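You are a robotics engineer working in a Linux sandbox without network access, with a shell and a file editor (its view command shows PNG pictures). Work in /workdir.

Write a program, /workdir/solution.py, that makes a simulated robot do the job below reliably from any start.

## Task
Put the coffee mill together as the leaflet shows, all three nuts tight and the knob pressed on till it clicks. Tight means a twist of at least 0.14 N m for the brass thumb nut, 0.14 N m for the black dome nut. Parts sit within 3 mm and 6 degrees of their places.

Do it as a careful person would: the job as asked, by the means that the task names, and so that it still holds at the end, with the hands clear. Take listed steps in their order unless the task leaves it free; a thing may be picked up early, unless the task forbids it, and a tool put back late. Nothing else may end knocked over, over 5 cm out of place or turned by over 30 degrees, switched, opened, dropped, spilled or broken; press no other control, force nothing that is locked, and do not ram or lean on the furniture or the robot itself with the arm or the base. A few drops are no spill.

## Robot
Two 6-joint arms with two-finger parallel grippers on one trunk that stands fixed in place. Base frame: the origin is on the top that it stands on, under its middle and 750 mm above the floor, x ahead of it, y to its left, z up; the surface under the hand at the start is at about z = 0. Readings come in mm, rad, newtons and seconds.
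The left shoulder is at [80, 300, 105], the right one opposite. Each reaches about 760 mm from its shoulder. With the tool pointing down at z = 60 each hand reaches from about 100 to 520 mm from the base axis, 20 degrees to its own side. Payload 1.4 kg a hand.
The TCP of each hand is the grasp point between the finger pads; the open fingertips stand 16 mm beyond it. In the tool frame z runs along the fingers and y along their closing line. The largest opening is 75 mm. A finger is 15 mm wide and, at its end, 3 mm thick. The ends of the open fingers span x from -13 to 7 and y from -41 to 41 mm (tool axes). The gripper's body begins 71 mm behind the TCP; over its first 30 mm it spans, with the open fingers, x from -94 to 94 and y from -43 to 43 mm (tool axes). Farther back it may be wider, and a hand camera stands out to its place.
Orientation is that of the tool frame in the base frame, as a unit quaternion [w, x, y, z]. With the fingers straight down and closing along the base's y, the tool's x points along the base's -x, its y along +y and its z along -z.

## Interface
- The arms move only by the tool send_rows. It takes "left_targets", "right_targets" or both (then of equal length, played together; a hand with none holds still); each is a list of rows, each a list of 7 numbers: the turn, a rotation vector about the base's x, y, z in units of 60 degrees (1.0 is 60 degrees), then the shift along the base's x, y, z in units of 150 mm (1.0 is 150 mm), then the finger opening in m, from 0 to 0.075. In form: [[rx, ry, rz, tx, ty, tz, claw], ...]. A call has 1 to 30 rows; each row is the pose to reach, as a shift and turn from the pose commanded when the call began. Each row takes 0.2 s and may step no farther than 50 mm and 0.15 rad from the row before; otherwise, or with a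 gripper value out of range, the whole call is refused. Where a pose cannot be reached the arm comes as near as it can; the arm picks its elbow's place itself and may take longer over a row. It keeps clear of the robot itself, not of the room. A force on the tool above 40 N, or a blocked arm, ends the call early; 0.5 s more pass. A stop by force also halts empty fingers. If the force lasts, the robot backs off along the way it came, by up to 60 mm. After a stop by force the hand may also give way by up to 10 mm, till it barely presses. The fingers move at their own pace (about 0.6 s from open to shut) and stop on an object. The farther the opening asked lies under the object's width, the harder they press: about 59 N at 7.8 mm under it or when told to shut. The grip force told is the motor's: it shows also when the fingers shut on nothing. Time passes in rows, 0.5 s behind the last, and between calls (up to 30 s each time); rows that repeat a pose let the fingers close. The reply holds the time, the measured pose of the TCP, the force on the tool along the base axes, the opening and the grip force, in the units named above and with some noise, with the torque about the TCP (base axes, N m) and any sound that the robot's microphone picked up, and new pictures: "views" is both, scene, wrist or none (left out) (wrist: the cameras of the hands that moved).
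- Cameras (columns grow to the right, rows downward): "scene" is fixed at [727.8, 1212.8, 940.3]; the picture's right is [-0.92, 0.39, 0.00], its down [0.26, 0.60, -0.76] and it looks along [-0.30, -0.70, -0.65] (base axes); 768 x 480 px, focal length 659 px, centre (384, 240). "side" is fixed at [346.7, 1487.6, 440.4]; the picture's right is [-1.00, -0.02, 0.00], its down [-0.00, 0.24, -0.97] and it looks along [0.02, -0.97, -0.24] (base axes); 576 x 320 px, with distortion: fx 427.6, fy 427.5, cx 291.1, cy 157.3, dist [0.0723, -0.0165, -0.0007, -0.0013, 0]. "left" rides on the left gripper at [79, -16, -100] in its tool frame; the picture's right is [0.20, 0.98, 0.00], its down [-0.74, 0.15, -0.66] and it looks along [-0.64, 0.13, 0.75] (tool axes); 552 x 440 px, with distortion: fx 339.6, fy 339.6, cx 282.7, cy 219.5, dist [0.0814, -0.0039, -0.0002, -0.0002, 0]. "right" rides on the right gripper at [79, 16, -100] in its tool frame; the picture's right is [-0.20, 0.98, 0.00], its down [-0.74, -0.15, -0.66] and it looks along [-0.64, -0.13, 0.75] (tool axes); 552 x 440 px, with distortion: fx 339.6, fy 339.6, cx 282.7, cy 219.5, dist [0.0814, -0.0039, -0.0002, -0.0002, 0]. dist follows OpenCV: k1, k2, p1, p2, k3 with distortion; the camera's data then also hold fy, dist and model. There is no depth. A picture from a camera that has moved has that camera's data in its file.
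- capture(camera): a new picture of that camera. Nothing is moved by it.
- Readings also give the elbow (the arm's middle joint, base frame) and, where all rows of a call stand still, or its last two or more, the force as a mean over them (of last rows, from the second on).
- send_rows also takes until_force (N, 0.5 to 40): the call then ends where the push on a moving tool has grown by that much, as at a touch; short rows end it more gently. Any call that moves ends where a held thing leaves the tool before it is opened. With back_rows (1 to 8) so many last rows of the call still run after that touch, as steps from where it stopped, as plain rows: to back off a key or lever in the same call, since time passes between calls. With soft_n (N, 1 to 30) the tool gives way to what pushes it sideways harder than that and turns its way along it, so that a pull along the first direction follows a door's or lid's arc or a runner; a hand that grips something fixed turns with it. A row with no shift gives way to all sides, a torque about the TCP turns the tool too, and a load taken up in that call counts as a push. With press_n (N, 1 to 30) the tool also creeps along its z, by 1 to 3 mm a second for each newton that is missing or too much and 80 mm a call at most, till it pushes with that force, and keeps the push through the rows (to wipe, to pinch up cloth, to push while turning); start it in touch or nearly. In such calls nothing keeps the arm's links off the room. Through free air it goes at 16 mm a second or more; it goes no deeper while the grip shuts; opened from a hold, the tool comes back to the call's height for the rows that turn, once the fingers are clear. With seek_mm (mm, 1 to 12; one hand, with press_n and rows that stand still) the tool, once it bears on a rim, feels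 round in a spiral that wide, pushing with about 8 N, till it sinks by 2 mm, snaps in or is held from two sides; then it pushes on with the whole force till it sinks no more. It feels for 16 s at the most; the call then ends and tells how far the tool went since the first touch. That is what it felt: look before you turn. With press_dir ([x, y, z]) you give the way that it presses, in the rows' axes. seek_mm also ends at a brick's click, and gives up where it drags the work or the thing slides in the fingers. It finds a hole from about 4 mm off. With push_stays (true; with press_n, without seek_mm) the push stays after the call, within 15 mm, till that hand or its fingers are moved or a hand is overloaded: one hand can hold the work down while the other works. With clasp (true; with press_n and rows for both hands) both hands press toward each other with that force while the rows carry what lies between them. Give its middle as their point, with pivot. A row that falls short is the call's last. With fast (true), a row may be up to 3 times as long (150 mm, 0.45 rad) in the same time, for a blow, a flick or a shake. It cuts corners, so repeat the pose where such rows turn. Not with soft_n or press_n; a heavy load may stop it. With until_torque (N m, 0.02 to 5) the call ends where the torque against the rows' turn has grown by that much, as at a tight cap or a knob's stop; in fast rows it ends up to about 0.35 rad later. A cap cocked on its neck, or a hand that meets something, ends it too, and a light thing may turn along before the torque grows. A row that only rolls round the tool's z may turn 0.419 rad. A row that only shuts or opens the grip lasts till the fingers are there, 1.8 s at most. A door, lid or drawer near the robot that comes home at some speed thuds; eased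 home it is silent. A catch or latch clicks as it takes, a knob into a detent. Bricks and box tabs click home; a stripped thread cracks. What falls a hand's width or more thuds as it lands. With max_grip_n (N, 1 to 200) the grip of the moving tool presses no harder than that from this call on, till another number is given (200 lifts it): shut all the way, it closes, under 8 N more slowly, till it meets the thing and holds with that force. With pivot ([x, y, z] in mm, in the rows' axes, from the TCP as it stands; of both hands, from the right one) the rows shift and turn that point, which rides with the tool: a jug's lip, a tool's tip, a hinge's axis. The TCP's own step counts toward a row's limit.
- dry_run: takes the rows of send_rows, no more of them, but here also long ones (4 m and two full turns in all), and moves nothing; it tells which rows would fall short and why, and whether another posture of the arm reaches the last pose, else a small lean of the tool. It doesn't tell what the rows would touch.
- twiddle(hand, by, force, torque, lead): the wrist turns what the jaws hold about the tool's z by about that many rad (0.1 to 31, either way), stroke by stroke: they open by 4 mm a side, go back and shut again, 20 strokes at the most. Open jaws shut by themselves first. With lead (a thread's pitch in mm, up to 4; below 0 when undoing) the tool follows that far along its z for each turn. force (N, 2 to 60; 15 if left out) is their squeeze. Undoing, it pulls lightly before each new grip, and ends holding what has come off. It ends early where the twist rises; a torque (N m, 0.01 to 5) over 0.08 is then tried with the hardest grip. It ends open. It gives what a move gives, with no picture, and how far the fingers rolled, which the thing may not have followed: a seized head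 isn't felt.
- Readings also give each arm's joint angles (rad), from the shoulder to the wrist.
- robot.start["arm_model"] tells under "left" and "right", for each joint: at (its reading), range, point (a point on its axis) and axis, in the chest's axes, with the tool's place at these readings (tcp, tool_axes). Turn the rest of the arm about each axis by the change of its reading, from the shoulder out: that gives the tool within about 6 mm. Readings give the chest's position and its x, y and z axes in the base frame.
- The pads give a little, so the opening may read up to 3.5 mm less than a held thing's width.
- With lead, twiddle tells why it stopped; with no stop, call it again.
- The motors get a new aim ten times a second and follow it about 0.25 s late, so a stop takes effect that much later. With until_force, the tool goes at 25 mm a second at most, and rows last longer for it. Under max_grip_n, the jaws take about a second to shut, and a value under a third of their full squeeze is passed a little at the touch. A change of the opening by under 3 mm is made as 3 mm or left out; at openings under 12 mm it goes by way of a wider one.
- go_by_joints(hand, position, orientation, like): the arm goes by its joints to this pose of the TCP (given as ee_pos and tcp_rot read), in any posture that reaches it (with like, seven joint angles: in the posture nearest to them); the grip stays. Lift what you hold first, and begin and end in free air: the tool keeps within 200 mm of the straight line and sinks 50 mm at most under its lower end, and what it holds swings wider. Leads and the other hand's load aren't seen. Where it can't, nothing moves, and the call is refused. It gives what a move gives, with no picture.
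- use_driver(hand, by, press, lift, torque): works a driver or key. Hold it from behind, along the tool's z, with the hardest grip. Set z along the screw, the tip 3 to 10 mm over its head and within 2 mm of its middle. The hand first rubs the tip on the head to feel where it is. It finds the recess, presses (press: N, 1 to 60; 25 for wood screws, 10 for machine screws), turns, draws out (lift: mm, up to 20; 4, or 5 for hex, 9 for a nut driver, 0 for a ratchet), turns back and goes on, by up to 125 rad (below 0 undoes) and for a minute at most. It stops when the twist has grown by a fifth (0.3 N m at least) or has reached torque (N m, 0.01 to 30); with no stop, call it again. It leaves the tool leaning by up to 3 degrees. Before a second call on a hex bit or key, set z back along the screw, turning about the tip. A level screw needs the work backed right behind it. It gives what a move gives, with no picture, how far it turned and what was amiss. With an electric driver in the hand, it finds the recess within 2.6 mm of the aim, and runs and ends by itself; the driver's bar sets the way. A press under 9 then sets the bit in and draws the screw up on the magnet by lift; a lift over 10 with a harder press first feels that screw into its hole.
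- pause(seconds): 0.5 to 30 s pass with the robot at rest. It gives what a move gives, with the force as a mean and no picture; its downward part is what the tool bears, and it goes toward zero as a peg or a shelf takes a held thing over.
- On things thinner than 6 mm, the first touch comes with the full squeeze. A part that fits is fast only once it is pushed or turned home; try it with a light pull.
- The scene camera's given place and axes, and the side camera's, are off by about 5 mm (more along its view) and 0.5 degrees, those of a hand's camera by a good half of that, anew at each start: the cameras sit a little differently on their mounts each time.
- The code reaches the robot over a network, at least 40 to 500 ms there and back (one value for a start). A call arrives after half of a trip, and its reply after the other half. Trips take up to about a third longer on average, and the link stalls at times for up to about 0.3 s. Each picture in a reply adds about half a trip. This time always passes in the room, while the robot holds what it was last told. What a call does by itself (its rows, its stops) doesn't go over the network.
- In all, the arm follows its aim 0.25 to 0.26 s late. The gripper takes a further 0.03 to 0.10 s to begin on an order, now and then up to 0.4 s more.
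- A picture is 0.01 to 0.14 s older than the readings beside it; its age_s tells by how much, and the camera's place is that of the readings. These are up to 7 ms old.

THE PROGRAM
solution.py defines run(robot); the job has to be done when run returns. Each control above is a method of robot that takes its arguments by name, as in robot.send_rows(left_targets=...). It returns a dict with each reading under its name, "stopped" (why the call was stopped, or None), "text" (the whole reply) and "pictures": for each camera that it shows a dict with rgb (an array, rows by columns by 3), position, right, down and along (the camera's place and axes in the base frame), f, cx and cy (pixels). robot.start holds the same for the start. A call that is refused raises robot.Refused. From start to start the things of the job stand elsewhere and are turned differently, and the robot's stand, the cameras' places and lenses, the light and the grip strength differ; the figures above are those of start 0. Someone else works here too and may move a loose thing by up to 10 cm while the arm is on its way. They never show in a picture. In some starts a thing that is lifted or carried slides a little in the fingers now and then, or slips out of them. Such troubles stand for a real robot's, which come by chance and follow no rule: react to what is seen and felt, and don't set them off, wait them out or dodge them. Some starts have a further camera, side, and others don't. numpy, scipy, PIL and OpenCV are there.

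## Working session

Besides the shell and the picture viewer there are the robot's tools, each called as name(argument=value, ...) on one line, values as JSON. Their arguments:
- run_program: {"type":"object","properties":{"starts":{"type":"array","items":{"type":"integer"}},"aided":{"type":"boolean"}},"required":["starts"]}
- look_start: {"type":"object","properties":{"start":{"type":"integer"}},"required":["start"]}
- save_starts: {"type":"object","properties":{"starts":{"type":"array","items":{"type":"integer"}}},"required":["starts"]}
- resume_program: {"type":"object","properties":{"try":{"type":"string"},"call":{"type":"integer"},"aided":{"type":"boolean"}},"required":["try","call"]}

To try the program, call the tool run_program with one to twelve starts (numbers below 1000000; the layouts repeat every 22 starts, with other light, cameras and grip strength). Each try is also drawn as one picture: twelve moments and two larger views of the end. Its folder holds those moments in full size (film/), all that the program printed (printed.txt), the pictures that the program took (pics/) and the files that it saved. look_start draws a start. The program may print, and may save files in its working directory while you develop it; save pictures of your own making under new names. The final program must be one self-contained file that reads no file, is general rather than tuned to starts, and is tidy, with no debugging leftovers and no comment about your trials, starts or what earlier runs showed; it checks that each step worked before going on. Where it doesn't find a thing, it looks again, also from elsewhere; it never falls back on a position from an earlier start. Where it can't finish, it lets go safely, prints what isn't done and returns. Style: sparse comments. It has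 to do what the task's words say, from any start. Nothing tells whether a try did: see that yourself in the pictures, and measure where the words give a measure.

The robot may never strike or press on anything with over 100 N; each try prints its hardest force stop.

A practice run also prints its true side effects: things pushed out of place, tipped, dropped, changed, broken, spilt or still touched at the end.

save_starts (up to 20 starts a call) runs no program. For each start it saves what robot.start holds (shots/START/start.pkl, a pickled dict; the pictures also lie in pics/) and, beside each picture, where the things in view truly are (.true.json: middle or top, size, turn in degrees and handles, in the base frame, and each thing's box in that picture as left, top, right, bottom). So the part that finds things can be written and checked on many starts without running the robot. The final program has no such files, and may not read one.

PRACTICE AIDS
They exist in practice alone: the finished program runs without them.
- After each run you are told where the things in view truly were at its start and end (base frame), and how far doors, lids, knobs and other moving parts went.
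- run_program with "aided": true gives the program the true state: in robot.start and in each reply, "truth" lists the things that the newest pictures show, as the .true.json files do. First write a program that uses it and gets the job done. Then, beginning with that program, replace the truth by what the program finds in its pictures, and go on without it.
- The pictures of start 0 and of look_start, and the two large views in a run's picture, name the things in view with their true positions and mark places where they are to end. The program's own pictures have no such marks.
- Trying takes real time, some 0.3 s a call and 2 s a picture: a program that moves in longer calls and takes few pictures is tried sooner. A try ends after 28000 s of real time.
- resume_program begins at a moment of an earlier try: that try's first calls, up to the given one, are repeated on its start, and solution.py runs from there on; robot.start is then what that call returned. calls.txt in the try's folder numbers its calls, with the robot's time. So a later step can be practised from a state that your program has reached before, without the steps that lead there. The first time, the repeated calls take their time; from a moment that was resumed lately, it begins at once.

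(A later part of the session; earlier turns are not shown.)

```bash
cd /workdir && wc -l src/* dev/*.py
```

```text
[ctx7] Programs run in this sandbox (4 GB): keep RSS < 250 MB or 12 starts at once die. /tmp/mon.txt = memory monitor (dev/mon.sh).
   145 src/10_geom.py
   178 src/20_solids.py
    80 src/25_parts.py
   220 src/30_vision.py
    82 src/40_belief.py
   280 src/50_arm.py
   401 src/60_world.py
   184 src/70_search.py
   460 src/75_planning.py
   215 src/78_finder.py
   200 src/80_handling.py
   384 src/90_job.py
    50 dev/F0.py
    92 dev/H.py
    28 dev/O.py
    67 dev/S.py
    19 dev/V.py
    19 dev/X.py
     5 dev/build.py
    13 dev/d1.py
    28 dev/d2.py
    18 dev/d3.py
    20 dev/d4.py
    18 dev/d5.py
    13 dev/e1.py
    11 dev/e2.py
    22 dev/e3.py
     5 dev/e4.py
     9 dev/e5.py
    12 dev/e6.py
     4 dev/ed.py
    13 dev/f1.py
    27 dev/f2.py
    50 dev/f3.py
    16 dev/g1.py
    15 dev/g10.py
     6 dev/g11.py
     6 dev/g12.py
    17 dev/g2.py
    14 dev/g3.py
    10 dev/g4.py
    10 dev/g5.py
    31 dev/g6.py
     5 dev/g7.py
    14 dev/g8.py
    10 dev/g9.py
    28 dev/k1.py
    15 dev/k2.py
    54 dev/k3.py
     9 dev/k4.py
    22 dev/kin0.py
    26 dev/layouts.py
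   129 dev/lib0.py
    10 dev/lst.py
     9 dev/m1.py
    16 dev/m10.py
    23 dev/m2.py
    20 dev/m3.py
    35 dev/m4.py
    12 dev/m5.py
    10 dev/m6.py
    27 dev/m7.py
    12 dev/m8.py
    11 dev/m9.py
    19 dev/mem1.py
     2 dev/mem2.py
    14 dev/mont.py
    42 dev/p1.py
    14 dev/p2.py
    17 dev/p3.py
     4 dev/p4.py
    11 dev/t1.py
     8 dev/t2.py
    15 dev/t_ik.py
    12 dev/v1.py
    10 dev/v2.py
     7 dev/v3.py
    33 dev/x1.py
    17 dev/x10.py
    16 dev/x11.py
    11 dev/x12.py
     9 dev/x13.py
    26 dev/x2.py
    17 dev/x3.py
    16 dev/x4.py
    33 dev/x5.py
    32 dev/x6.py
    18 dev/x7.py
    14 dev/x8.py
     7 dev/x9.py
    12 dev/y1.py
     7 dev/y2.py
    12 dev/y3.py
    45 dev/y4.py
     5 dev/y5.py
    23 dev/y6.py
    20 dev/y7.py
    14 dev/y8.py
    18 dev/z1.py
    14 dev/z2.py
    27 dev/z3.py
  4615 total
```

```bash
cd /workdir && cat src/90_job.py
```

```text
# ---------------------------------------------------------------- the job

WEIGHT = 13.0
DROOP = turned(np.eye(4), vec(0, 12.5 * DEG, 0), vec(19.5, 0, 0))


class Job:
    def __init__(self, robot):
        self.world = World(robot)
        self.planner, self.finder, self.undo = Planner(self.world), Finder(self.world), {}
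        self.troubles, self.surveyed, self.pointings = 0, False, 0

    # ------------------------------------------------------------ taking and putting down

    def grasp(self, move):
        """Shut the fingers on a thing as planned. False if it isn't where it was thought to be."""
        world, arm, thing, hold, G = self.world, move.arm, move.thing, move.hold, move.G
        was, rise = thing.T, self.planner.rise(thing)
        world.open(arm, hold.opening + 4 * (hold.shut == 0))
        world.travel(arm, arm.nearest(lifted(was @ G, rise), 10))
        if not world.check(arm, thing) or norm(thing.middle - apply(was, thing.solid.middle)) > 15:
            return False
        path, others = [arm.nearest(lifted(thing.T @ G, h), 2) for h in (15, 0)], world.obstacles(skip=[thing])
        if any(q is None for q in path) or world.room(arm, path, hold.opening, None, others, -2) < -2:
            return False
        arm.opening = hold.opening
        arm.line(lifted(thing.T @ G, min(rise, 22)))
        world.look(arm, thing)
        arm.line(lifted(thing.T @ G, 1), 6)
        world.look(arm, thing)
        arm.settle(thing.T @ G, 0.8)
        arm.jaws(hold.shut)
        if abs(arm.width + 1.5 * (1 if hold.shut == 0 else -1) - hold.width) < 4:
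            return True
        self.planner.whim += 0.5
        arm.jaws(hold.opening)
        world.rise(arm, rise)
        return False

    def take(self, move):
        world, arm, thing, rise = self.world, move.arm, move.thing, self.planner.rise(move.thing)
        if not self.grasp(move):
            return False
        origin = self.undo[thing].goal if thing.on(world["body"]) and thing in self.undo else thing.T
        self.undo[thing] = Move(arm, thing, move.hold, move.G, thing.T if thing.name == "body" else origin)
        world.attach(arm, thing, apply(move.G, PAD))
        start, arm.load, arm.heard = arm.T, WEIGHT * (thing.name == "body"), ""
        if not arm.line(lifted(start, rise), 8, 15):
            raise Stuck(f"the {thing.name} is held fast")
        world.watch(arm)
        return True

    def put(self, move):
        """Set the held thing down on the table at the move's goal."""
        world, arm, thing = self.world, move.arm, move.thing

        def tool(height):
            return lifted(move.goal @ inv(thing.node.T), height)

        if thing.name != "body":
            world.travel(arm, arm.nearest(tool(RISE), 15))
        world.look(arm, *world.near(move.goal[:3, 3]))
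        arm.line(tool(8), 10, 15)
        for depth in (3, 8):
            arm.line(tool(-depth), 5, 10)
            if thing.T[2, 3] - move.goal[2, 3] > 1.5 - depth:
                break
        self.let_go(arm, move.hold.opening, None)
        world.rise(arm, RISE)
        world.check(arm, thing)

    def let_go(self, arm, opening, parent):
        thing, arm.held, arm.load = arm.held, None, 0.0
        arm.follow([arm.q], 8)
        if parent:
            thing.hang(parent, spread(1.0, 2.0))
        else:
            thing.lay(thing.T, 2)
        arm.jaws(opening)

    def shift(self, move):
        if self.take(move):
            self.put(move)

    def fetch(self, thing):
        """Get a part into a hand that can fit it; it may have to be brought nearer, turned or freed first."""
        for _ in range(10):
            self.finder.find_lost()
            move = self.planner.to_seat(thing)
            if move and self.take(move):
                return move
            if not move:
                self.rearrange(thing)
        raise Stuck(f"the {thing.name} could not be taken")

    def rearrange(self, thing):
        move = self.planner.to_spot(thing) or self.planner.to_clear(thing)
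        if not move and self.planner.raking(thing):
            self.rake(thing)
            return
        move = move or self.planner.to_clear(thing, self.planner.raking)
        if not move:
            raise Stuck(f"the {thing.name} is out of reach")
        self.shift(move)

    def rake(self, thing):
        """Draw a far thing nearer with a finger laid over it."""
        world = self.world
        arm, width, T, pull = self.planner.raking(thing)
        world.open(arm, width)
        world.travel(arm, arm.nearest(lifted(T, RISE), 10))
        if not world.check(arm, thing):
            return
        arm, width, T, pull = self.planner.raking(thing) or (arm, width, T, pull)
        arm.jaws(width)
        arm.line(lifted(T, RISE), within=12)
        arm.load = -1.5
        arm.line(T, 8, 12)
        arm.line(shifted(T, pull), 7, 12)
        arm.load = 0.0
        world.rise(arm, RISE + 10)
        thing.lose(thing.middle + pull / 2)

    # ------------------------------------------------------------ the steps

    def place_body(self, body):
        planner = self.planner
        if any(t.parent is body for t in self.world.things.values()):
            planner.site, body.done = body.T, True
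            return
        moved = np.array([planner.choose_site()])
        for _ in range(10):
            self.finder.find_lost()
            blockers = [thing for thing, blocks, _ in planner.in_the_way(planner.site[None], moved) if blocks[0]]
            if blockers:
                self.rearrange(blockers[0])
                continue
            if moved[0]:
                move = planner.to_site(planner.site)
                if not move:
                    break
                if not self.take(move):
                    continue
                move.arm.follow(move.path, 16)
                self.put(move)
                if not body.known or norm(twist(planner.site, body.T) * (1, 1, 1, 150, 150, 150)) > 30:
                    break
            planner.site, body.done = body.T, True
            return
        raise Stuck("the body could not be set in a good place")

    def insert(self, thing):
        """Fetch a part and bring it into its seat; it is still held."""
        move = self.fetch(thing)
        for _ in range(2):
            fitting = Fitting(self.world, move)
            if fitting.lower() or thing.name == "knob" and fitting.snapped():
                return move, fitting
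            fitting.withdraw()
        raise Stuck(f"the {thing.name} does not go in")

    def release(self, move, fitting, height):
        """Let go of a part, which then comes to rest at this height in its seat."""
        thing, seat = move.thing, fitting.seat
        place = move.goal @ seat.frame @ flat(0, 0, fitting.turn, height) @ inv(seat.frame)
        if thing.name == "crank":
            place = place @ DROOP
        self.let_go(move.arm, move.hold.opening, fitting.parent)
        thing.put(place, spread((0.6, 0.6, 0.4), (0.5, 0.5, 2)), fitting.parent, LOOSE.get(thing.name, spread(1.0, 2.0)))
        self.world.rise(move.arm, 28)
        self.world.watch(move.arm, fitting.parent)

    def seated(self, arm, thing):
        """Whether the camera shows a part in its seat; a crank that isn't screwed down yet droops."""
        if not self.world.check(arm, thing):
            return False
        seat, T, droops = SEATS[thing.name], thing.node.T, thing.name == "crank"
        miss = seat.frame[:3, :3].T @ (T[:3, 3] - seat.place)
        return abs(miss[2] - 3.3 * droops) < 2.4 and norm(miss[:2]) < 2.8 and tilt_of(T) < (16 if droops else 4) * DEG

    def fit(self, thing):
        if thing.parent is self.world[SEATS[thing.name].parent]:
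            arm = self.finder.approach(thing.middle, unit(thing.middle * (1, 1, 0)) - 1.5 * UP, 170, [thing])
            thing.done = bool(arm) and self.seated(arm, thing)
        if not thing.done:
            move, fitting = self.insert(thing)
            self.release(move, fitting, 0.0)
            thing.done = self.seated(move.arm, thing)

    def fit_drawer(self, drawer):
        world, seat = self.world, SEATS["drawer"]
        if drawer.parent is None:
            move, fitting = self.insert(drawer)
            self.release(move, fitting, fitting.offset()[2])
        for beyond in (12, 30, 55):
            arm, poses = self.planner.pushing(drawer)
            world.open(arm, 0)
            world.travel(arm, arm.nearest(poses[0]))
            if not world.check(arm, drawer):
                return
            arm, poses = self.planner.pushing(drawer, arm)
            arm.line(poses[1])
            arm.line(poses[2], 8)
            arm.play([arm.q + arm.yielded(arm.q, world["body"].T[:3, 1] * beyond / 3, (0, 0, 8))], 8)
            gap = (arm.T[:3, 3] - poses[2][:3, 3]) @ -world["body"].T[:3, 1]
            drawer.put(pose(np.add(seat.place, (0, -max(gap, 0), 0))), spread((1, 3, 0.3), 1), world["body"], spread(2, 2))
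            arm.line(shifted(poses[2], world["body"].T[:3, 1] * -(max(gap, 0) + 10)), 10)
            world.rise(arm, RISE)
            world.watch(arm, world["body"])
            if self.seated(arm, drawer):
                drawer.done = True
                return

    def fit_nut(self, nut):
        world, seat = self.world, SEATS[nut.name]
        if nut.parent is None:
            move, fitting = self.insert(nut)
            self.release(move, fitting, seat.rest)
        dome = nut.name == "dome"
        obstacles = world.obstacles(skip=[nut, world["crank"]] if dome else [nut])
        plan = self.planner.turning(nut, world["body"].T, obstacles, yaw_of(world["crank"].T) if dome else None)
        if not plan:
            raise Stuck(f"there is no room to turn the {nut.name}")
        _, arm, G, stroke, post = plan
        helper, turning = world.other(arm), Turning(world, nut, arm, G, stroke)
        world.park(helper)
        turning.enter()
        if dome:
            world.open(helper, 0)
            world.travel(helper, helper.nearest(post[0]), False)
            world.watch(helper, world["hopper"])
            helper.line(post[1])
        nut.fast = turning.tighten()
        nut.put(pose(seat.place), spread((0.4, 0.4, 0.3), 0.5), nut.parent, spread((1, 1, 4), 2))
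        if dome:
            self.free_crank(turning, helper, post)
        turning.leave()
        nut.done = self.seated(arm, nut) and nut.fast

    def free_crank(self, turning, helper, post):
        """Take the barring fingers away and turn the crank by its nut to where the leaflet has it."""
        world, crank, dome = self.world, self.world["crank"], turning.thing
        turning.arm.jaws(turning.opening)
        if dome.fast:
            crank.put(flat(0, 0, yaw_of(crank.node.T), SEATS["crank"].place[2]), spread(0.4, 1), crank.parent,
                      spread(0.6, (1, 1, 5)))
        world.spin(bearing(post[1][:3, 3] - dome.middle) + 11 * DEG)
        helper.line(post[0], 8)
        found = world.check(helper, crank)
        world.park(helper)
        for _ in range(3):
            turn = self.crank_error()
            if not (found and dome.fast) or abs(turn) < 4 * DEG:
                break
            turning.turn_by(turn)
            world.spin(yaw_of(crank.T) + turn)
            world.look(turning.arm, crank)

    def fit_knob(self, knob):
        if knob.parent is None:
            move, fitting = self.insert(knob)
        else:
            move = self.grip([knob.T])
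            move.goal, move.arm.heard = flat(*SEATS["knob"].place[:2], yaw_of(knob.node.T), SEATS["knob"].place[2]), ""
            self.world.attach(move.arm, knob, apply(move.G, PAD))
            fitting = Fitting(self.world, move)
        try:
            fitting.press()
        finally:
            knob.fast |= fitting.snapped()
            if knob.parent is move.arm and abs(move.arm.width - move.arm.held_width) < 5:
                self.release(move, fitting, 0.0 if knob.fast else fitting.offset()[2])
        knob.done = self.seated(move.arm, knob) and knob.fast

    def grip(self, way):
        """Shut the fingers on the knob where it is, in a grip that can follow these poses."""
        ways = np.array([[way[-1], lifted(way[-1], 28)]])
        move = self.planner.choose(self.world["knob"], way[-1:], ways, np.zeros(1), SEATS["knob"])
        if not move or not self.grasp(move):
            raise Stuck("the knob could not be gripped")
        return move

    def crank_error(self):
        return wrap(yaw_of(self.world["body"].T) - yaw_of(self.world["crank"].T))

    def point_crank(self):
        """Lead the crank round by its knob, toward where the leaflet has it."""
        world, knob = self.world, self.world["knob"]
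        turn, axis = np.clip(self.crank_error(), -30 * DEG, 30 * DEG), world["spindle"].T[:3, 3]
        way = [shifted(knob.T, apply(turned(np.eye(4), UP * a, axis), knob.middle) - knob.middle)
               for a in np.linspace(0, turn, 4)[1:]]
        move = self.grip(way)
        arm, G = move.arm, inv(knob.T) @ move.arm.T
        for T in way:
            arm.line(T @ G, 6)
        arm.settle(way[-1] @ G, 1.0, counts=(1, 1, 0))
        arm.jaws(move.hold.opening)
        world.spin(bearing(apply(arm.T @ inv(G), knob.solid.middle) - axis))
        world.rise(arm, 28)
        world.check(arm, world["crank"])

    # ------------------------------------------------------------ the whole

    def put_back(self, move):
        if move.thing.name == "spindle" and tilt_of(move.goal) < 20 * DEG:
            move = Move(move.arm, move.thing, move.hold, move.G, inv(self.world["block"].T) @ move.goal)
            fitting = Fitting(self.world, move, STAND)
            fitting.lower()
            self.release(move, fitting, 0.0)
        else:
            self.put(move)

    def recover(self):
        """Empty the hands and take them out of the way."""
        world = self.world
        for arm in sorted(world.arms, key=lambda a: a.T[2, 3]):
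            thing, arm.load = arm.held, WEIGHT * (arm.held is world["body"])
            if thing and abs(arm.width - arm.held_width) > 5:
                arm.held, arm.load = None, 0.0
                thing.lose(thing.middle)
            elif thing:
                world.rise(arm, 30)
                self.put_back(self.undo[thing])
            elif arm.width > 5 and arm.squeeze > 5:
                arm.jaws(arm.width + 12)
            if norm((arm.q - arm.rest) * LEVER) > 30:
                world.rise(arm, RISE)
        for arm in world.arms:
            world.park(arm)

    def advance(self):
        """Do the first step that is still open. False if there is none."""
        world = self.world
        self.finder.find_lost()
        thing = next((world[name] for name in ("body", *SEATS) if not world[name].done), None)
        if thing:
            steps = {"body": self.place_body, "drawer": self.fit_drawer, "nut": self.fit_nut, "dome": self.fit_nut,
                     "knob": self.fit_knob}
            steps.get(thing.kind, self.fit)(thing)
            if not thing.done:
                raise Stuck(f"the {thing.name} is not in its place")
        elif abs(self.crank_error()) > (1.5 + self.pointings / 2) * DEG and self.pointings < 8:
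            self.pointings += 1
            self.point_crank()
        else:
            return False
        return True

    def attempt(self, action):
        """Whether an action went through."""
        try:
            action()
            return True
        except (Stuck, self.world.robot.Refused) as trouble:
            print(trouble)
            return False

    def work(self):
        if any(arm.held for arm in self.world.arms):
            self.recover()
        if not self.surveyed:
            self.finder.survey()
            self.surveyed = True
        while self.advance():
            self.troubles, self.planner.whim = 0, 0.0

    def run(self):
        for arm in self.world.arms:
            self.attempt(lambda: self.world.wake(arm))
        for _ in range(20):
            if self.attempt(self.work) or self.troubles > 4:
                break
            self.troubles += 1
            self.planner.whim += 0.5
            self.attempt(self.recover)
        for _ in range(3):
            if self.attempt(self.recover):
                break
        missing = [name for name in SEATS if not (self.world[name].done and self.world[name].known)]
        print("Not in place: " + ", ".join(missing) if missing else "The mill is put together.")


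def run(robot):
    Job(robot).run()
```

```bash
cd /workdir && cat src/75_planning.py
```

```text
# ---------------------------------------------------------------- where parts are held and where they belong

TURNS = np.arange(24) * PI / 12


class Hold:
    """Where an upright part is pinched: fingertips down to `level`, across `width`, first opened by `gap` more.
    With a gap below zero the fingers go into a hollow and spread. A `spare` hold is for carrying only."""

    def __init__(self, level, width, headings=TURNS / DEG, at=(0, 0), gap=20, leans=range(-132, 133, 6), spare=False,
                 frame=np.eye(4)):
        self.level, self.width, self.at, self.spare, self.frame = level, width, at, spare, frame
        self.opening, self.shut = width + gap, 0.0 if gap > 0 else OPEN
        self.tools = [self.tool(heading * DEG, lean * DEG) for heading in headings for lean in leans]

    def tool(self, heading, lean):
        R = hand_turn(heading, lean)
        p = vec(*self.at, 0) - R @ PAD
        p[2] = self.level - min(R[2] @ (x, 0, TIP) for x in (-5.4, 5.9))
        return self.frame @ pose(p, R)


class Seat:
    """Where a part belongs on its parent. Along z of `frame` it is free above `clear`, may catch at the
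    `gates` and comes to rest or is let go at `rest`."""

    def __init__(self, parent, place, gates, clear, play, rest=0.0, lean=46, frame=np.eye(4), spot=(0, 0)):
        self.parent, self.place, self.gates, self.clear, self.play = parent, place, gates, clear, play
        self.rest, self.lean, self.frame, self.spot = rest, lean * DEG, frame, spot
        self.level = frame[2, 2] < 0.5

    def way(self, home):
        poses = [home @ self.frame @ pose((*self.spot, h)) @ inv(self.frame) for h in (self.rest, self.clear + 8)]
        return poses + [lifted(poses[-1], RISE)] * int(self.level)


RISE = 45.0
LYING = pose(R=[(0, 0, -1), (-1, 0, 0), (0, 1, 0)])
ACROSS = [h + d for h in (0, 180) for d in (0, 15, -15, 30, -30)]
HOLDS = {
    "body": [Hold(64, 28, gap=-16, leans=(16, 22, 28))],
    "drawer": [Hold(31, 7.9, (0, 180), (0, -3.95), 12)] + [
        Hold(22, 4.9, (90, 270), (x, 45), spare=True) for x in (-42, 42)],
    "ring": [Hold(14, 41.7, [h + d for h in (0, 180) for d in range(-45, 46, 15)])],
    "spindle": [Hold(50, 9.8)],
    "hopper": [Hold(36.5, 18.8, ACROSS, gap=16)] + [
        Hold(36.5, 3.1, (a - 90, a + 90), 38.5 * rz(a * DEG)[:2, 0], 16, range(30, 61, 6), True)
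        for a in (25, 40, 55, 125, 140, 155, 205, 220, 235, 305, 320, 335)],
    "nut": [Hold(4.5, 21.5, gap=16)],
    "lid": [Hold(7, 29.8)],
    "wheel": [Hold(1.5, 39)],
    "crank": [Hold(1, 23.3, (0, 15, -15, 180, 165, 195), gap=16)],
    "dome": [Hold(2.5, 21.4)],
    "knob": [Hold(22, 28.6), Hold(-6, 40, (0, 180), (0, 20), 16, range(-42, 49, 6), True, LYING)],
}
PUSHER = Hold(13, 0, (), (0, -31))
SEATS = {
    "drawer": Seat("body", (0, FRONT, SILL), [107.4], 109, 1.5, 38, 31, frame=pose((0, 107.35, 0)) @ FORWARD, spot=(0, 4.5)),
    "ring": Seat("body", (0, 0, POCKET), [14], 14, 1.0, 6),
    "spindle": Seat("body", (0, 0, POCKET), [8], 30, 0.6),
    "hopper": Seat("body", (0, 0, PLATE), [54.5, 41.9, 33.5, 17, 8], 91, 0.8),
    "nut 1": Seat("body", (STUD, STUD, PLATE + EAR), [12.5], 13, 0.8, 6.3),
    "nut 2": Seat("body", (-STUD, -STUD, PLATE + EAR), [12.5], 13, 0.8, 6.3),
    "lid": Seat("spindle", (0, 0, 60), [45, 32.4, 24], 45, 0.6),
    "wheel": Seat("spindle", (0, 0, 74), [31, 18.4, 10], 31, 0.8),
    "crank": Seat("spindle", (0, 0, 84), [21, 8.4], 21, 0.6),
    "dome": Seat("spindle", (0, 0, 91.4), [13.6], 14, 0.8, 6.7),
    "knob": Seat("crank", (CRANK, 0, 7.4), [15.8], 16, 0.6, 10, 31),
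}
STAND = Seat("block", (0, 0, 14), [8], 10, 0.6)
LOOSE = {"spindle": spread(0.3, (0.3, 0.3, 12)), "crank": about((19, 0, 0), spread(0.8, (2, 4, 5)))}
FOOT = (-70, -70), (70, 70)
LANE = (-52, -212), (52, -65)


class Move:
    """An arm, how it holds a thing (G: the tool in the thing's axes) and the pose that the thing is to get."""

    def __init__(self, arm, thing, hold, G, goal):
        self.arm, self.thing, self.hold, self.G, self.goal = arm, thing, hold, G, goal


def filled(P):
    """Points all over the convex figure that the points P span on the table."""
    corners = P[ConvexHull(P[:, :2]).vertices, :2]
    rim = np.vstack([np.linspace(a, b, math.ceil(norm(b - a) / 10), endpoint=False)
                     for a, b in zip(corners, np.roll(corners, -1, 0))])
    rim = rim[np.unique(np.round(rim / 7), axis=0, return_index=True)[1]]
    return np.vstack([rim.mean(0) + (rim[::k] - rim.mean(0)) * s for k, s in ((1, 1), (2, 0.65), (4, 0.3))])


def corners_of(rectangle):
    return np.array([(x, y, 0) for x, _ in rectangle for _, y in rectangle], float)


def gaps(poses, rectangle, P):
    """For each pose, how far the points P stay outside a rectangle in its axes."""
    Q = (P - poses[:, None, :2, 3]) @ poses[:, :2, :2]
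    return np.linalg.norm(np.maximum(np.maximum(rectangle[0] - Q, Q - rectangle[1]), 0), axis=2).min(1)


def longest_run(good):
    """Indices of the longest unbroken stretch of a ring of flags, counting down."""
    n = len(good)
    runs = ([*itertools.takewhile(lambda i: good[i], ((k - j) % n for j in range(n)))] for k in range(n))
    return max(runs, key=len)


class Planner:
    def __init__(self, world):
        self.world, self.site, self.whim = world, None, 0.0
        self.holds = {kind: [hold for hold in holds for _ in hold.tools] for kind, holds in HOLDS.items()}
        self.tools = {kind: np.array([G for hold in holds for G in hold.tools]) for kind, holds in HOLDS.items()}
        self.spare = {kind: np.array([hold.spare for hold in holds]) for kind, holds in self.holds.items()}
        self.feet = np.vstack([circle(r, 40, *a.base[:2, 3]) for a in world.arms for r in (100, 60)] + [circle(60, 30)])
        self.swing = Solid([rod(CRANK + 9, -13, 24), rod(CRANK - 6, 7.5, 30, True)], 20, 2)

    def on_table(self, poses, rectangle):
        P = (poses[:, None, :2, :2] @ corners_of(rectangle)[:, :2, None])[..., 0] + poses[:, None, :2, 3]
        return np.all(self.world.beyond_table(P) < 10, 1)

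    def outline(self, thing):
        return filled(apply(thing.T, thing.solid.hull))

    def home(self, name, site=None):
        """Where a part will be, with the body at its site and the crank as the leaflet has it."""
        if name == "body":
            return self.site if site is None else site
        return self.home(SEATS[name].parent, site) @ pose(SEATS[name].place)

    def homes(self, thing):
        seat, turns = SEATS[thing.name], thing.solid.turns or 24
        parent = self.world[seat.parent]
        T = parent.T @ pose(seat.place) if parent.done else self.home(thing.name)
        turns = (4 if parent.done else 24) if thing.name == "crank" else turns
        return [T @ flat(0, 0, 2 * PI * k / turns) for k in range(turns)]

    # ------------------------------------------------------------ carrying a part

    def ease(self, arm, thing, ways, seat=None, grips=slice(None)):
        """The cost of each grip (columns) for taking a thing through each list of poses (rows)."""
        ways, tools = np.asarray(ways), self.tools[thing.kind][grips]
        if len(ways) > 1 and len(ways) * len(tools) > 20000:
            return np.vstack([self.ease(arm, thing, half, seat, grips) for half in np.array_split(ways, 2)])
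        T = ways[:, :, None] @ tools
        lean, spare = np.arccos(np.clip(-T[..., 2, 2], -1, 1)), self.spare[thing.kind][grips]
        camera = T[..., :3, :] @ (87, 0, -107, 1) - arm.base[:3, 3] * (1, 1, 0)
        fine = (lean < seat.lean) & ~spare if seat else lean < 62 * DEG
        fine &= (np.abs(T[..., 2, 1]) < 0.2) & (T[..., 2, :] @ (-94, 0, -62, 1) > 2) & (camera[..., 2] > 21)
        fine &= np.hypot(camera[..., 0], camera[..., 1]) > 85
        cost = np.full(fine.shape, np.inf)
        cost[fine] = arm.strain(arm.backward(T[fine])) + 0.6 * lean[fine] ** 2
        return cost.max(1) + 0.5 * spare

    def passage(self, arm, thing, way, grip, obstacles):
        """Joint values for a grip along a list of poses, if the open hand has room there; else None."""
        G, opening = self.tools[thing.kind][grip], self.holds[thing.kind][grip].opening
        path = [arm.solve(T @ G, 0.03) for T in [way[0], lifted(way[0], 15), *way[1:]]]
        if any(q is None for q in path) or self.world.room(arm, path, opening, None, obstacles, -2, True) < 0.5:
            return None
        if thing.name != "body" and self.world.room(arm, path[:2], opening, None, [(thing.solid, way[0])], -2, True) < -0.5:
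            return None
        return path

    def takes(self, arm, thing, skip=(), most=40):
        """The easiest grips by which an arm can take a thing where it lies: {grip: (cost, joint values)}."""
        way = [thing.T, lifted(thing.T, self.rise(thing))]
        cost, obstacles = self.ease(arm, thing, [way])[0], self.world.obstacles(skip=[thing, *skip])
        cost, found = cost + self.whim * self.world.rng.random(len(cost)), {}
        for grip in np.argsort(cost)[:np.isfinite(cost).sum()]:
            path = self.passage(arm, thing, way, grip, obstacles) if len(found) < most else None
            if path:
                found[grip] = cost[grip], path
        return found

    def rise(self, thing):
        """How far a thing has to be lifted to come free."""
        seat = SEATS.get(thing.name)
        if seat and not seat.level and thing.parent is self.world[seat.parent]:
            return max(20.0, seat.clear + 8 - (thing.node.T[2, 3] - seat.place[2]))
        return RISE

    def choose(self, thing, goals, ways, extra, seat=None):
        """The cheapest move that takes a thing through one of the ways."""
        options, obstacles = [], self.world.obstacles(skip=[thing])
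        takes = {arm: self.takes(arm, thing, most=150) for arm in self.world.arms}
        for arm, found in takes.items():
            grips = list(found)
            cost = 2 * self.ease(arm, thing, ways, seat, grips) + [found[g][0] for g in grips] + extra[:, None]
            order = np.argsort(cost, None)[:min(1500, np.isfinite(cost).sum())]
            options += [(cost[k, n], arm, k, grips[n]) for k, n in zip(*np.unravel_index(order, cost.shape))]
        barred = set()
        for _, arm, k, grip in sorted(options, key=lambda o: o[0]):
            G, hold = self.tools[thing.kind][grip], self.holds[thing.kind][grip]
            key = arm, *np.round((ways[k][0] @ G)[:3].ravel() * 20)
            if key in barred or (arm, grip) in barred:
                continue
            path = self.passage(arm, thing, ways[k], grip, obstacles)
            if path and not arm.allowed(takes[arm][grip][1][::-1], hold.opening):
                barred.add((arm, grip))
            elif path and arm.allowed(path[::-1], hold.opening):
                return Move(arm, thing, hold, G, goals[k])
            else:
                barred.add(key)
        return None

    def to_seat(self, thing):
        seat, homes = SEATS[thing.name], self.homes(thing)
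        extra = np.zeros(len(homes))
        if thing.name == "crank":
            toward = bearing(self.world.right.base[:3, 3] - homes[0][:3, 3])
            extra += [abs(wrap(yaw_of(T) - toward)) < 50 * DEG for T in homes]
        move = self.choose(thing, homes, np.array([seat.way(T) for T in homes]), extra, seat)
        if move:
            move.goal = inv(self.world[seat.parent].T) @ move.goal
        return move

    def to_spot(self, thing, shun=None):
        """A move to a free spot of the table from which the thing is easier to fit."""
        world, seat = self.world, SEATS[thing.name]
        taken = [self.outline(t) for t in world.things.values() if t.known and t is not thing and not t.done]
        taken += [self.feet, filled(apply(self.site, corners_of(FOOT)))]
        if not world["drawer"].done and thing.name != "drawer":
            taken.append(filled(apply(self.site, corners_of(LANE) * (0.8, 1, 1))))
        if shun:
            taken += [circle(r, 30, *shun.middle[:2]) for r in (40, 80)]
        attitudes = [np.eye(4)] * (thing.name != "spindle")
        if tilt_of(thing.T) > 150 * DEG:
            attitudes = [thing.solid.resting(0, 0, ry(PI / 2))]
        elif tilt_of(thing.T) > 20 * DEG:
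            attitudes.append(shifted(thing.T, thing.middle * (-1, -1, 0)))
        gives = {arm: self.ease(arm, thing, [seat.way(T) for T in self.homes(thing)], seat).min(0)
                 for arm in world.arms}
        goals, extra = [], []
        for attitude in attitudes:
            shape = apply(attitude, thing.solid.hull)[:, :2]
            rectangle = shape.min(0), shape.max(0)
            spots = np.array([flat(x, y, yaw) for x in range(60, 520, 30) for y in range(-210, 720, 30) for yaw in TURNS])
            spots = spots[self.on_table(spots, rectangle)]
            gap = np.concatenate([gaps(s, rectangle, np.vstack(taken)) for s in np.array_split(spots, 12)])
            cost = (np.maximum(55 - gap, 0) / 30) ** 2 + np.linalg.norm(spots[:, :3, 3] - thing.middle, axis=1) / 1500
            ways = np.stack([spots @ attitude, lifted(spots @ attitude, RISE)], 1)[gap > 12]
            stands = tilt_of(attitude) < 20 * DEG
            promise = np.full(len(ways), np.inf)
            for arm, give in gives.items():
                then = 2 * give
                if not stands and goals:
                    some = np.array(goals[:400])
                    then = np.minimum(then, 3 + self.ease(arm, thing, np.stack([some, lifted(some, RISE)], 1)).min(0))
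                grips = np.argsort(then)[:min(150 if stands else 400, np.isfinite(then).sum())]
                if len(grips) and len(ways):
                    promise = np.minimum(promise, (self.ease(arm, thing, ways, grips=grips) + then[grips]).min(1))
            cost = cost[gap > 12] + np.minimum(promise, 15) + 0.3 * world.rng.random(len(ways))
            cost[np.abs(ways[:, 0] - thing.T)[:, :3].reshape(-1, 12) @ np.tile((20, 20, 20, 1), 3) < 60] += 15
            best = np.argsort(cost)[:1200]
            goals, extra = goals + list(ways[best, 0]), extra + list(cost[best])
        if not goals:
            return None
        ways = np.stack([goals, lifted(goals, RISE)], 1)
        return self.choose(thing, goals, ways, np.array(extra))

    def loose(self):
        return [t for t in self.world.things.values() if t.known and t.name in SEATS and not t.parent]

    def can_take(self, thing, skip):
        return any(self.takes(arm, thing, skip, 1) for arm in self.world.arms)

    def to_clear(self, thing, possible=None):
        """A move that takes away a neighbour which keeps the hands from a thing."""
        near = [t for t in self.loose() if t is not thing and norm(t.middle - thing.middle) < 320]
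        near.sort(key=lambda t: norm(t.middle - thing.middle))
        for skip in [[t] for t in near] + [near[:n] for n in range(2, len(near) + 1)]:
            if (possible or self.can_take)(thing, skip):
                for other in skip:
                    move = self.to_spot(other, thing)
                    if move:
                        return move
        return None

    def raking(self, thing, skip=()):
        """An arm, its opening, a tool pose that lays a finger over a far thing and the pull that brings it in."""
        world, options = self.world, []
        arm = min(world.arms, key=lambda a: norm(thing.middle - a.base[:3, 3]))
        reach = (thing.middle - arm.base[:3, 3]) * (1, 1, 0)
        out, obstacles = unit(reach), world.obstacles(skip=[thing, *skip])
        size = ((apply(thing.T, thing.solid.hull) - thing.middle) @ out).max()
        for beyond, lean, side, width in itertools.product((24, 16, 8, 0, -8), range(44, 84, 3), (1, -1), (0, OPEN)):
            R = hand_turn(bearing(out), lean * DEG, side * PI / 2)
            finger = (SKIN + (0, width / 2, 0)) * (1, -np.sign(R[2, 1]), 1) @ R.T
            T = pose(thing.middle + out * (size + beyond) - finger[:8].mean(0), R)
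            T[2, 3] = -finger[:, 2].min()
            options.append((lean - 0.7 * beyond + width / 20 + 3 * (side != arm.side), width, T, size + beyond))
        for _, width, T, lap in sorted(options, key=lambda o: o[0]) if norm(reach) > 520 else ():
            for pull in (110, 75, 45) if arm.solve(lifted(T, RISE), 0.01) is not None else ():
                way = [lifted(T, RISE)] + [shifted(T, -out * d) for d in np.linspace(0, lap + pull, 6)]
                path = [arm.solve(P, 0.01) for P in way]
                if all(q is not None for q in path) and world.room(arm, path, width, None, [], -2, True) > 0:
                    if world.room(arm, path, width, None, obstacles, -20, True) > 12:
                        return arm, width, T, -out * (lap + pull)
        return None

    def pushing(self, drawer, only=None):
        """An arm and its tool poses (above, before the knob, with the drawer shut) to push the drawer in."""
        world, options = self.world, []
        home, obstacles = world["body"].T @ pose(SEATS["drawer"].place), world.obstacles(skip=[drawer])
        before = home @ pose((0, min(0, (inv(home) @ drawer.T)[1, 3]) - 12, 0))
        for arm, heading, lean in itertools.product([only] if only else world.arms, (0, PI), range(-24, 37, 6)):
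            G = turned(PUSHER.tool(heading, lean * DEG), vec(10 * DEG, 0, 0), vec(0, -31, 13))
            poses = [lifted(before @ G, RISE), before @ G, home @ G]
            path = [arm.solve(T, 0.05) for T in poses]
            if all(q is not None for q in path) and world.room(arm, path, 0, None, obstacles, alone=True) > 2:
                options.append((max(arm.strain(q) for q in path) + (lean * DEG) ** 2, arm, poses))
        if not options:
            raise Stuck("the drawer cannot be pushed in")
        return min(options, key=lambda o: o[0])[1:]

    # ------------------------------------------------------------ turning a nut

    def mill(self, site, names=("body", "drawer", "spindle", "hopper")):
        """What stands in the way of the hands once the mill is built up at a site."""
        world = self.world
        return ([(world[n].solid, self.home(n, site)) for n in names] +
                [(world[n].solid, world[n].T) for n in ("easel", "block") if world[n].known])

    def circles(self, arm, thing, axis, obstacles):
        """For some leans: the grip, and joint values at every turn about a nut where the open hand has room."""
        hold = HOLDS[thing.kind][0]
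        for lean in (8, 16, 24, 32, 40):
            G, ring = lifted(hold.tool(0, lean * DEG), 2.5 * (thing.kind == "dome")), []
            for turn in np.arange(48) * PI / 24:
                q = arm.solve(axis @ flat(0, 0, turn) @ G, 0.05)
                free = q is not None and self.world.room(arm, [q], hold.width + 12, None, obstacles, alone=True) > 2
                ring.append(q if free else None)
            yield G, ring

    def posts(self, arm, axis, obstacles, crank):
        """Tool poses (outside, inside the crank's circle) in which shut fingers bar the crank's way."""
        toward = bearing(arm.base[:3, 3] - axis[:3, 3])
        for side, lean in itertools.product(np.arange(-60, 61, 15) * DEG, (50 * DEG, 65 * DEG, 80 * DEG)):
            out, R = rz(toward + side)[:, 0], hand_turn(toward + side + PI, lean)
            poses = [pose(axis[:3, 3] + out * r - 24 * UP - R @ (5.9, 0, TIP), R) for r in (115, 70)]
            path = [arm.solve(T, 0.05) for T in poses]
            if crank is not None and abs(wrap(toward + side - crank)) < 25 * DEG or any(q is None for q in path):
                continue
            if self.world.room(arm, path, 0, None, obstacles, alone=True) > 8:
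                yield poses, outer_balls(arm, path[1], 0), float(arm.strain(path[1]))

    def turning(self, thing, site, obstacles, crank=None):
        """How to turn a nut: (worth, arm, grip, stroke as (from, to), the other hand's post), or None."""
        axis, options = self.home(thing.name, site), []
        for arm in self.world.arms:
            if options and max(o[0] for o in options) > 90 * DEG:
                break
            posts, extra = [(None, None, 0)], []
            if thing.name == "dome":
                posts = list(self.posts(self.world.other(arm), axis, obstacles, crank))
                extra = [(self.swing, self.home("crank", site))]
            for G, ring in self.circles(arm, thing, axis, obstacles + extra) if posts else ():
                hands = [q is not None and outer_balls(arm, q, 35) for q in ring]
                for post, shape, strain in posts:
                    run = longest_run([h is not False and (post is None or apart(h, shape) > 16) for h in hands])
                    span = (len(run) - 1) * PI / 24
                    if span > 45 * DEG:
                        worth = min(span, 170 * DEG) + 0.8 * (-G[2, 2] - 1) - 0.2 * strain
                        options.append((worth, arm, G, (run[0] * PI / 24, run[0] * PI / 24 - span), post))
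        return max(options, key=lambda o: o[0], default=None)

    # ------------------------------------------------------------ the body's site

    def level_way(self, arm, body, G, goal, obstacles):
        """Joint values that lift the body, carry it upright to a pose and hold it above that."""
        def polar(T):
            d = T[:3, 3] - arm.base[:3, 3]
            return vec(bearing(d), math.hypot(d[0], d[1]), wrap(yaw_of(T @ G @ pose(R=DOWN)) - bearing(d)))

        start, end, load = polar(body.T), polar(goal), (body, inv(G))
        n = 2 + int(np.abs((end - start) * (300, 1, 100)).max() / 15)
        best, most = None, 8.0
        for bulge, rise in itertools.product((0, 50, -50, 100, 160), (60, 75, 45, 90, 32)):
            stations = start + np.outer(np.linspace(0, 1, n), end - start)
            stations[:, 1] += bulge * np.sin(np.linspace(0, PI, n))
            poses = (flat(*(arm.base[:2, 3] + far * rz(swing)[:2, 0]), swing + turn - yaw_of(G @ pose(R=DOWN)), rise)
                     for swing, far, turn in stations)
            path = list(itertools.takewhile(lambda q: q is not None, (arm.solve(T @ G, 0.03) for T in poses)))
            room = self.world.room(arm, path, 15, load, obstacles, alone=True) if len(path) == n else 0
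            if room > 14:
                return path
            if room > most:
                best, most = path, room
        return best

    def to_site(self, site, skip=()):
        """A move of the body to a site, with its way; or None."""
        body = self.world["body"]
        obstacles = self.world.obstacles(skip=[body, *skip])
        for arm in self.world.arms:
            for grip in self.takes(arm, body, skip):
                G = self.tools["body"][grip]
                if self.passage(arm, body, [site, lifted(site, RISE)], grip, obstacles):
                    move = Move(arm, body, HOLDS["body"][0], G, site)
                    move.path = self.level_way(arm, body, G, site, obstacles)
                    if move.path:
                        return move
        return None

    def in_the_way(self, sites, moved):
        """For each loose part, at which of the sites it would have to be cleared away, and how near it is."""
        for thing in self.loose():
            foot, lane = (gaps(sites, rectangle, self.outline(thing)) for rectangle in (FOOT, LANE))
            yield thing, moved & (foot < 22) | (lane < 10) & (thing.name != "drawer"), foot

    def workable(self, site):
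        """Whether the steps that need most room can be done at a site."""
        world, obstacles = self.world, self.mill(site, ["body"])
        drawer, seat = world["drawer"], SEATS["drawer"]
        way = seat.way(self.home("drawer", site))
        if not any(self.passage(arm, drawer, way, grip, obstacles) for arm in world.arms
                   for grip in np.flatnonzero(np.isfinite(self.ease(arm, drawer, [way], seat)[0]))):
            return False
        plans = (self.turning(world[name], site, self.mill(site)) for name in ("dome", "nut 1", "nut 2"))
        return all(plan and plan[0] > 65 * DEG for plan in plans)

    def choose_site(self):
        """Choose where the mill is built: both arms reach it there and the drawer has room to go in."""
        world, body, left = self.world, self.world["body"], self.world.left
        sites = np.array([flat(*body.T[:2, 3], yaw_of(body.T))] + [
            flat(*(left.base[:2, 3] + far * rz(swing * DEG)[:2, 0]), yaw)
            for far in range(240, 390, 20) for swing in range(-78, 19, 4) for yaw in TURNS])
        moved = np.arange(len(sites)) > 0
        cost = moved * 3 + np.linalg.norm(sites[:, :3, 3] - body.T[:3, 3], axis=1) / 400
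        cost += (np.maximum(np.linalg.norm(sites[:, :3, 3] - world.right.base[:3, 3], axis=1) - 600, 0) / 90) ** 2
        cost += (np.maximum(275 - np.linalg.norm(sites[:, :2, 3] - left.base[:2, 3], axis=1), 0) / 35) ** 2
        fixed = np.vstack([self.feet] + [self.outline(world[n]) for n in ("easel", "block") if world[n].known])
        cost[(gaps(sites, LANE, fixed) < 10) | moved & ((gaps(sites, FOOT, fixed) < 22) | ~self.on_table(sites, FOOT))] = np.inf
        for thing, blocks, gap in self.in_the_way(sites, moved):
            cost += np.where(blocks, 2 + (thing.solid.radius > 60), np.maximum(45 - gap, 0) / 45)
        sites, moved, cost = (a[np.isfinite(cost)] for a in (sites, moved, cost))
        for name, weight in (("drawer", 0.7), ("hopper", 0.3), ("knob", 0.7)):
            seat, thing = SEATS[name], world[name]
            ways = sites[:, None] @ np.array(seat.way(self.home(name, np.eye(4))))
            relays = [1.5 * np.isinf(self.ease(arm, thing, [[thing.T]])) * (name == "drawer") for arm in world.arms]
            cost += np.min([weight * self.ease(arm, thing, ways, seat) + relay + (arm is not left)
                            for arm, relay in zip(world.arms, relays)], (0, 2))
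        lifts = [self.ease(arm, body, np.stack([sites, lifted(sites, RISE)], 1)) +
                 self.ease(arm, body, [[body.T, lifted(body.T, 32)]]) for arm in world.arms]
        cost += np.where(moved, 0.3 * np.min(lifts, (0, 2)), 0)
        for _ in range(40):
            k = np.argmin(cost)
            if not np.isfinite(cost[k]):
                break
            blockers = [thing for thing, blocks, _ in self.in_the_way(sites[[k]], moved[[k]]) if blocks[0]]
            alike = (np.linalg.norm(sites[:, :3, 3] - sites[k, :3, 3], axis=1) < 30) & (sites[:, :3, 0] @ sites[k, :3, 0] > 0.9)
            if (not moved[k] or self.to_site(sites[k], blockers)) and self.workable(sites[k]):
                self.site = sites[k]
                return bool(moved[k])
            cost[alike] += 1.5
            cost[k] = np.inf
        raise Stuck("there is no room to build the mill")
```

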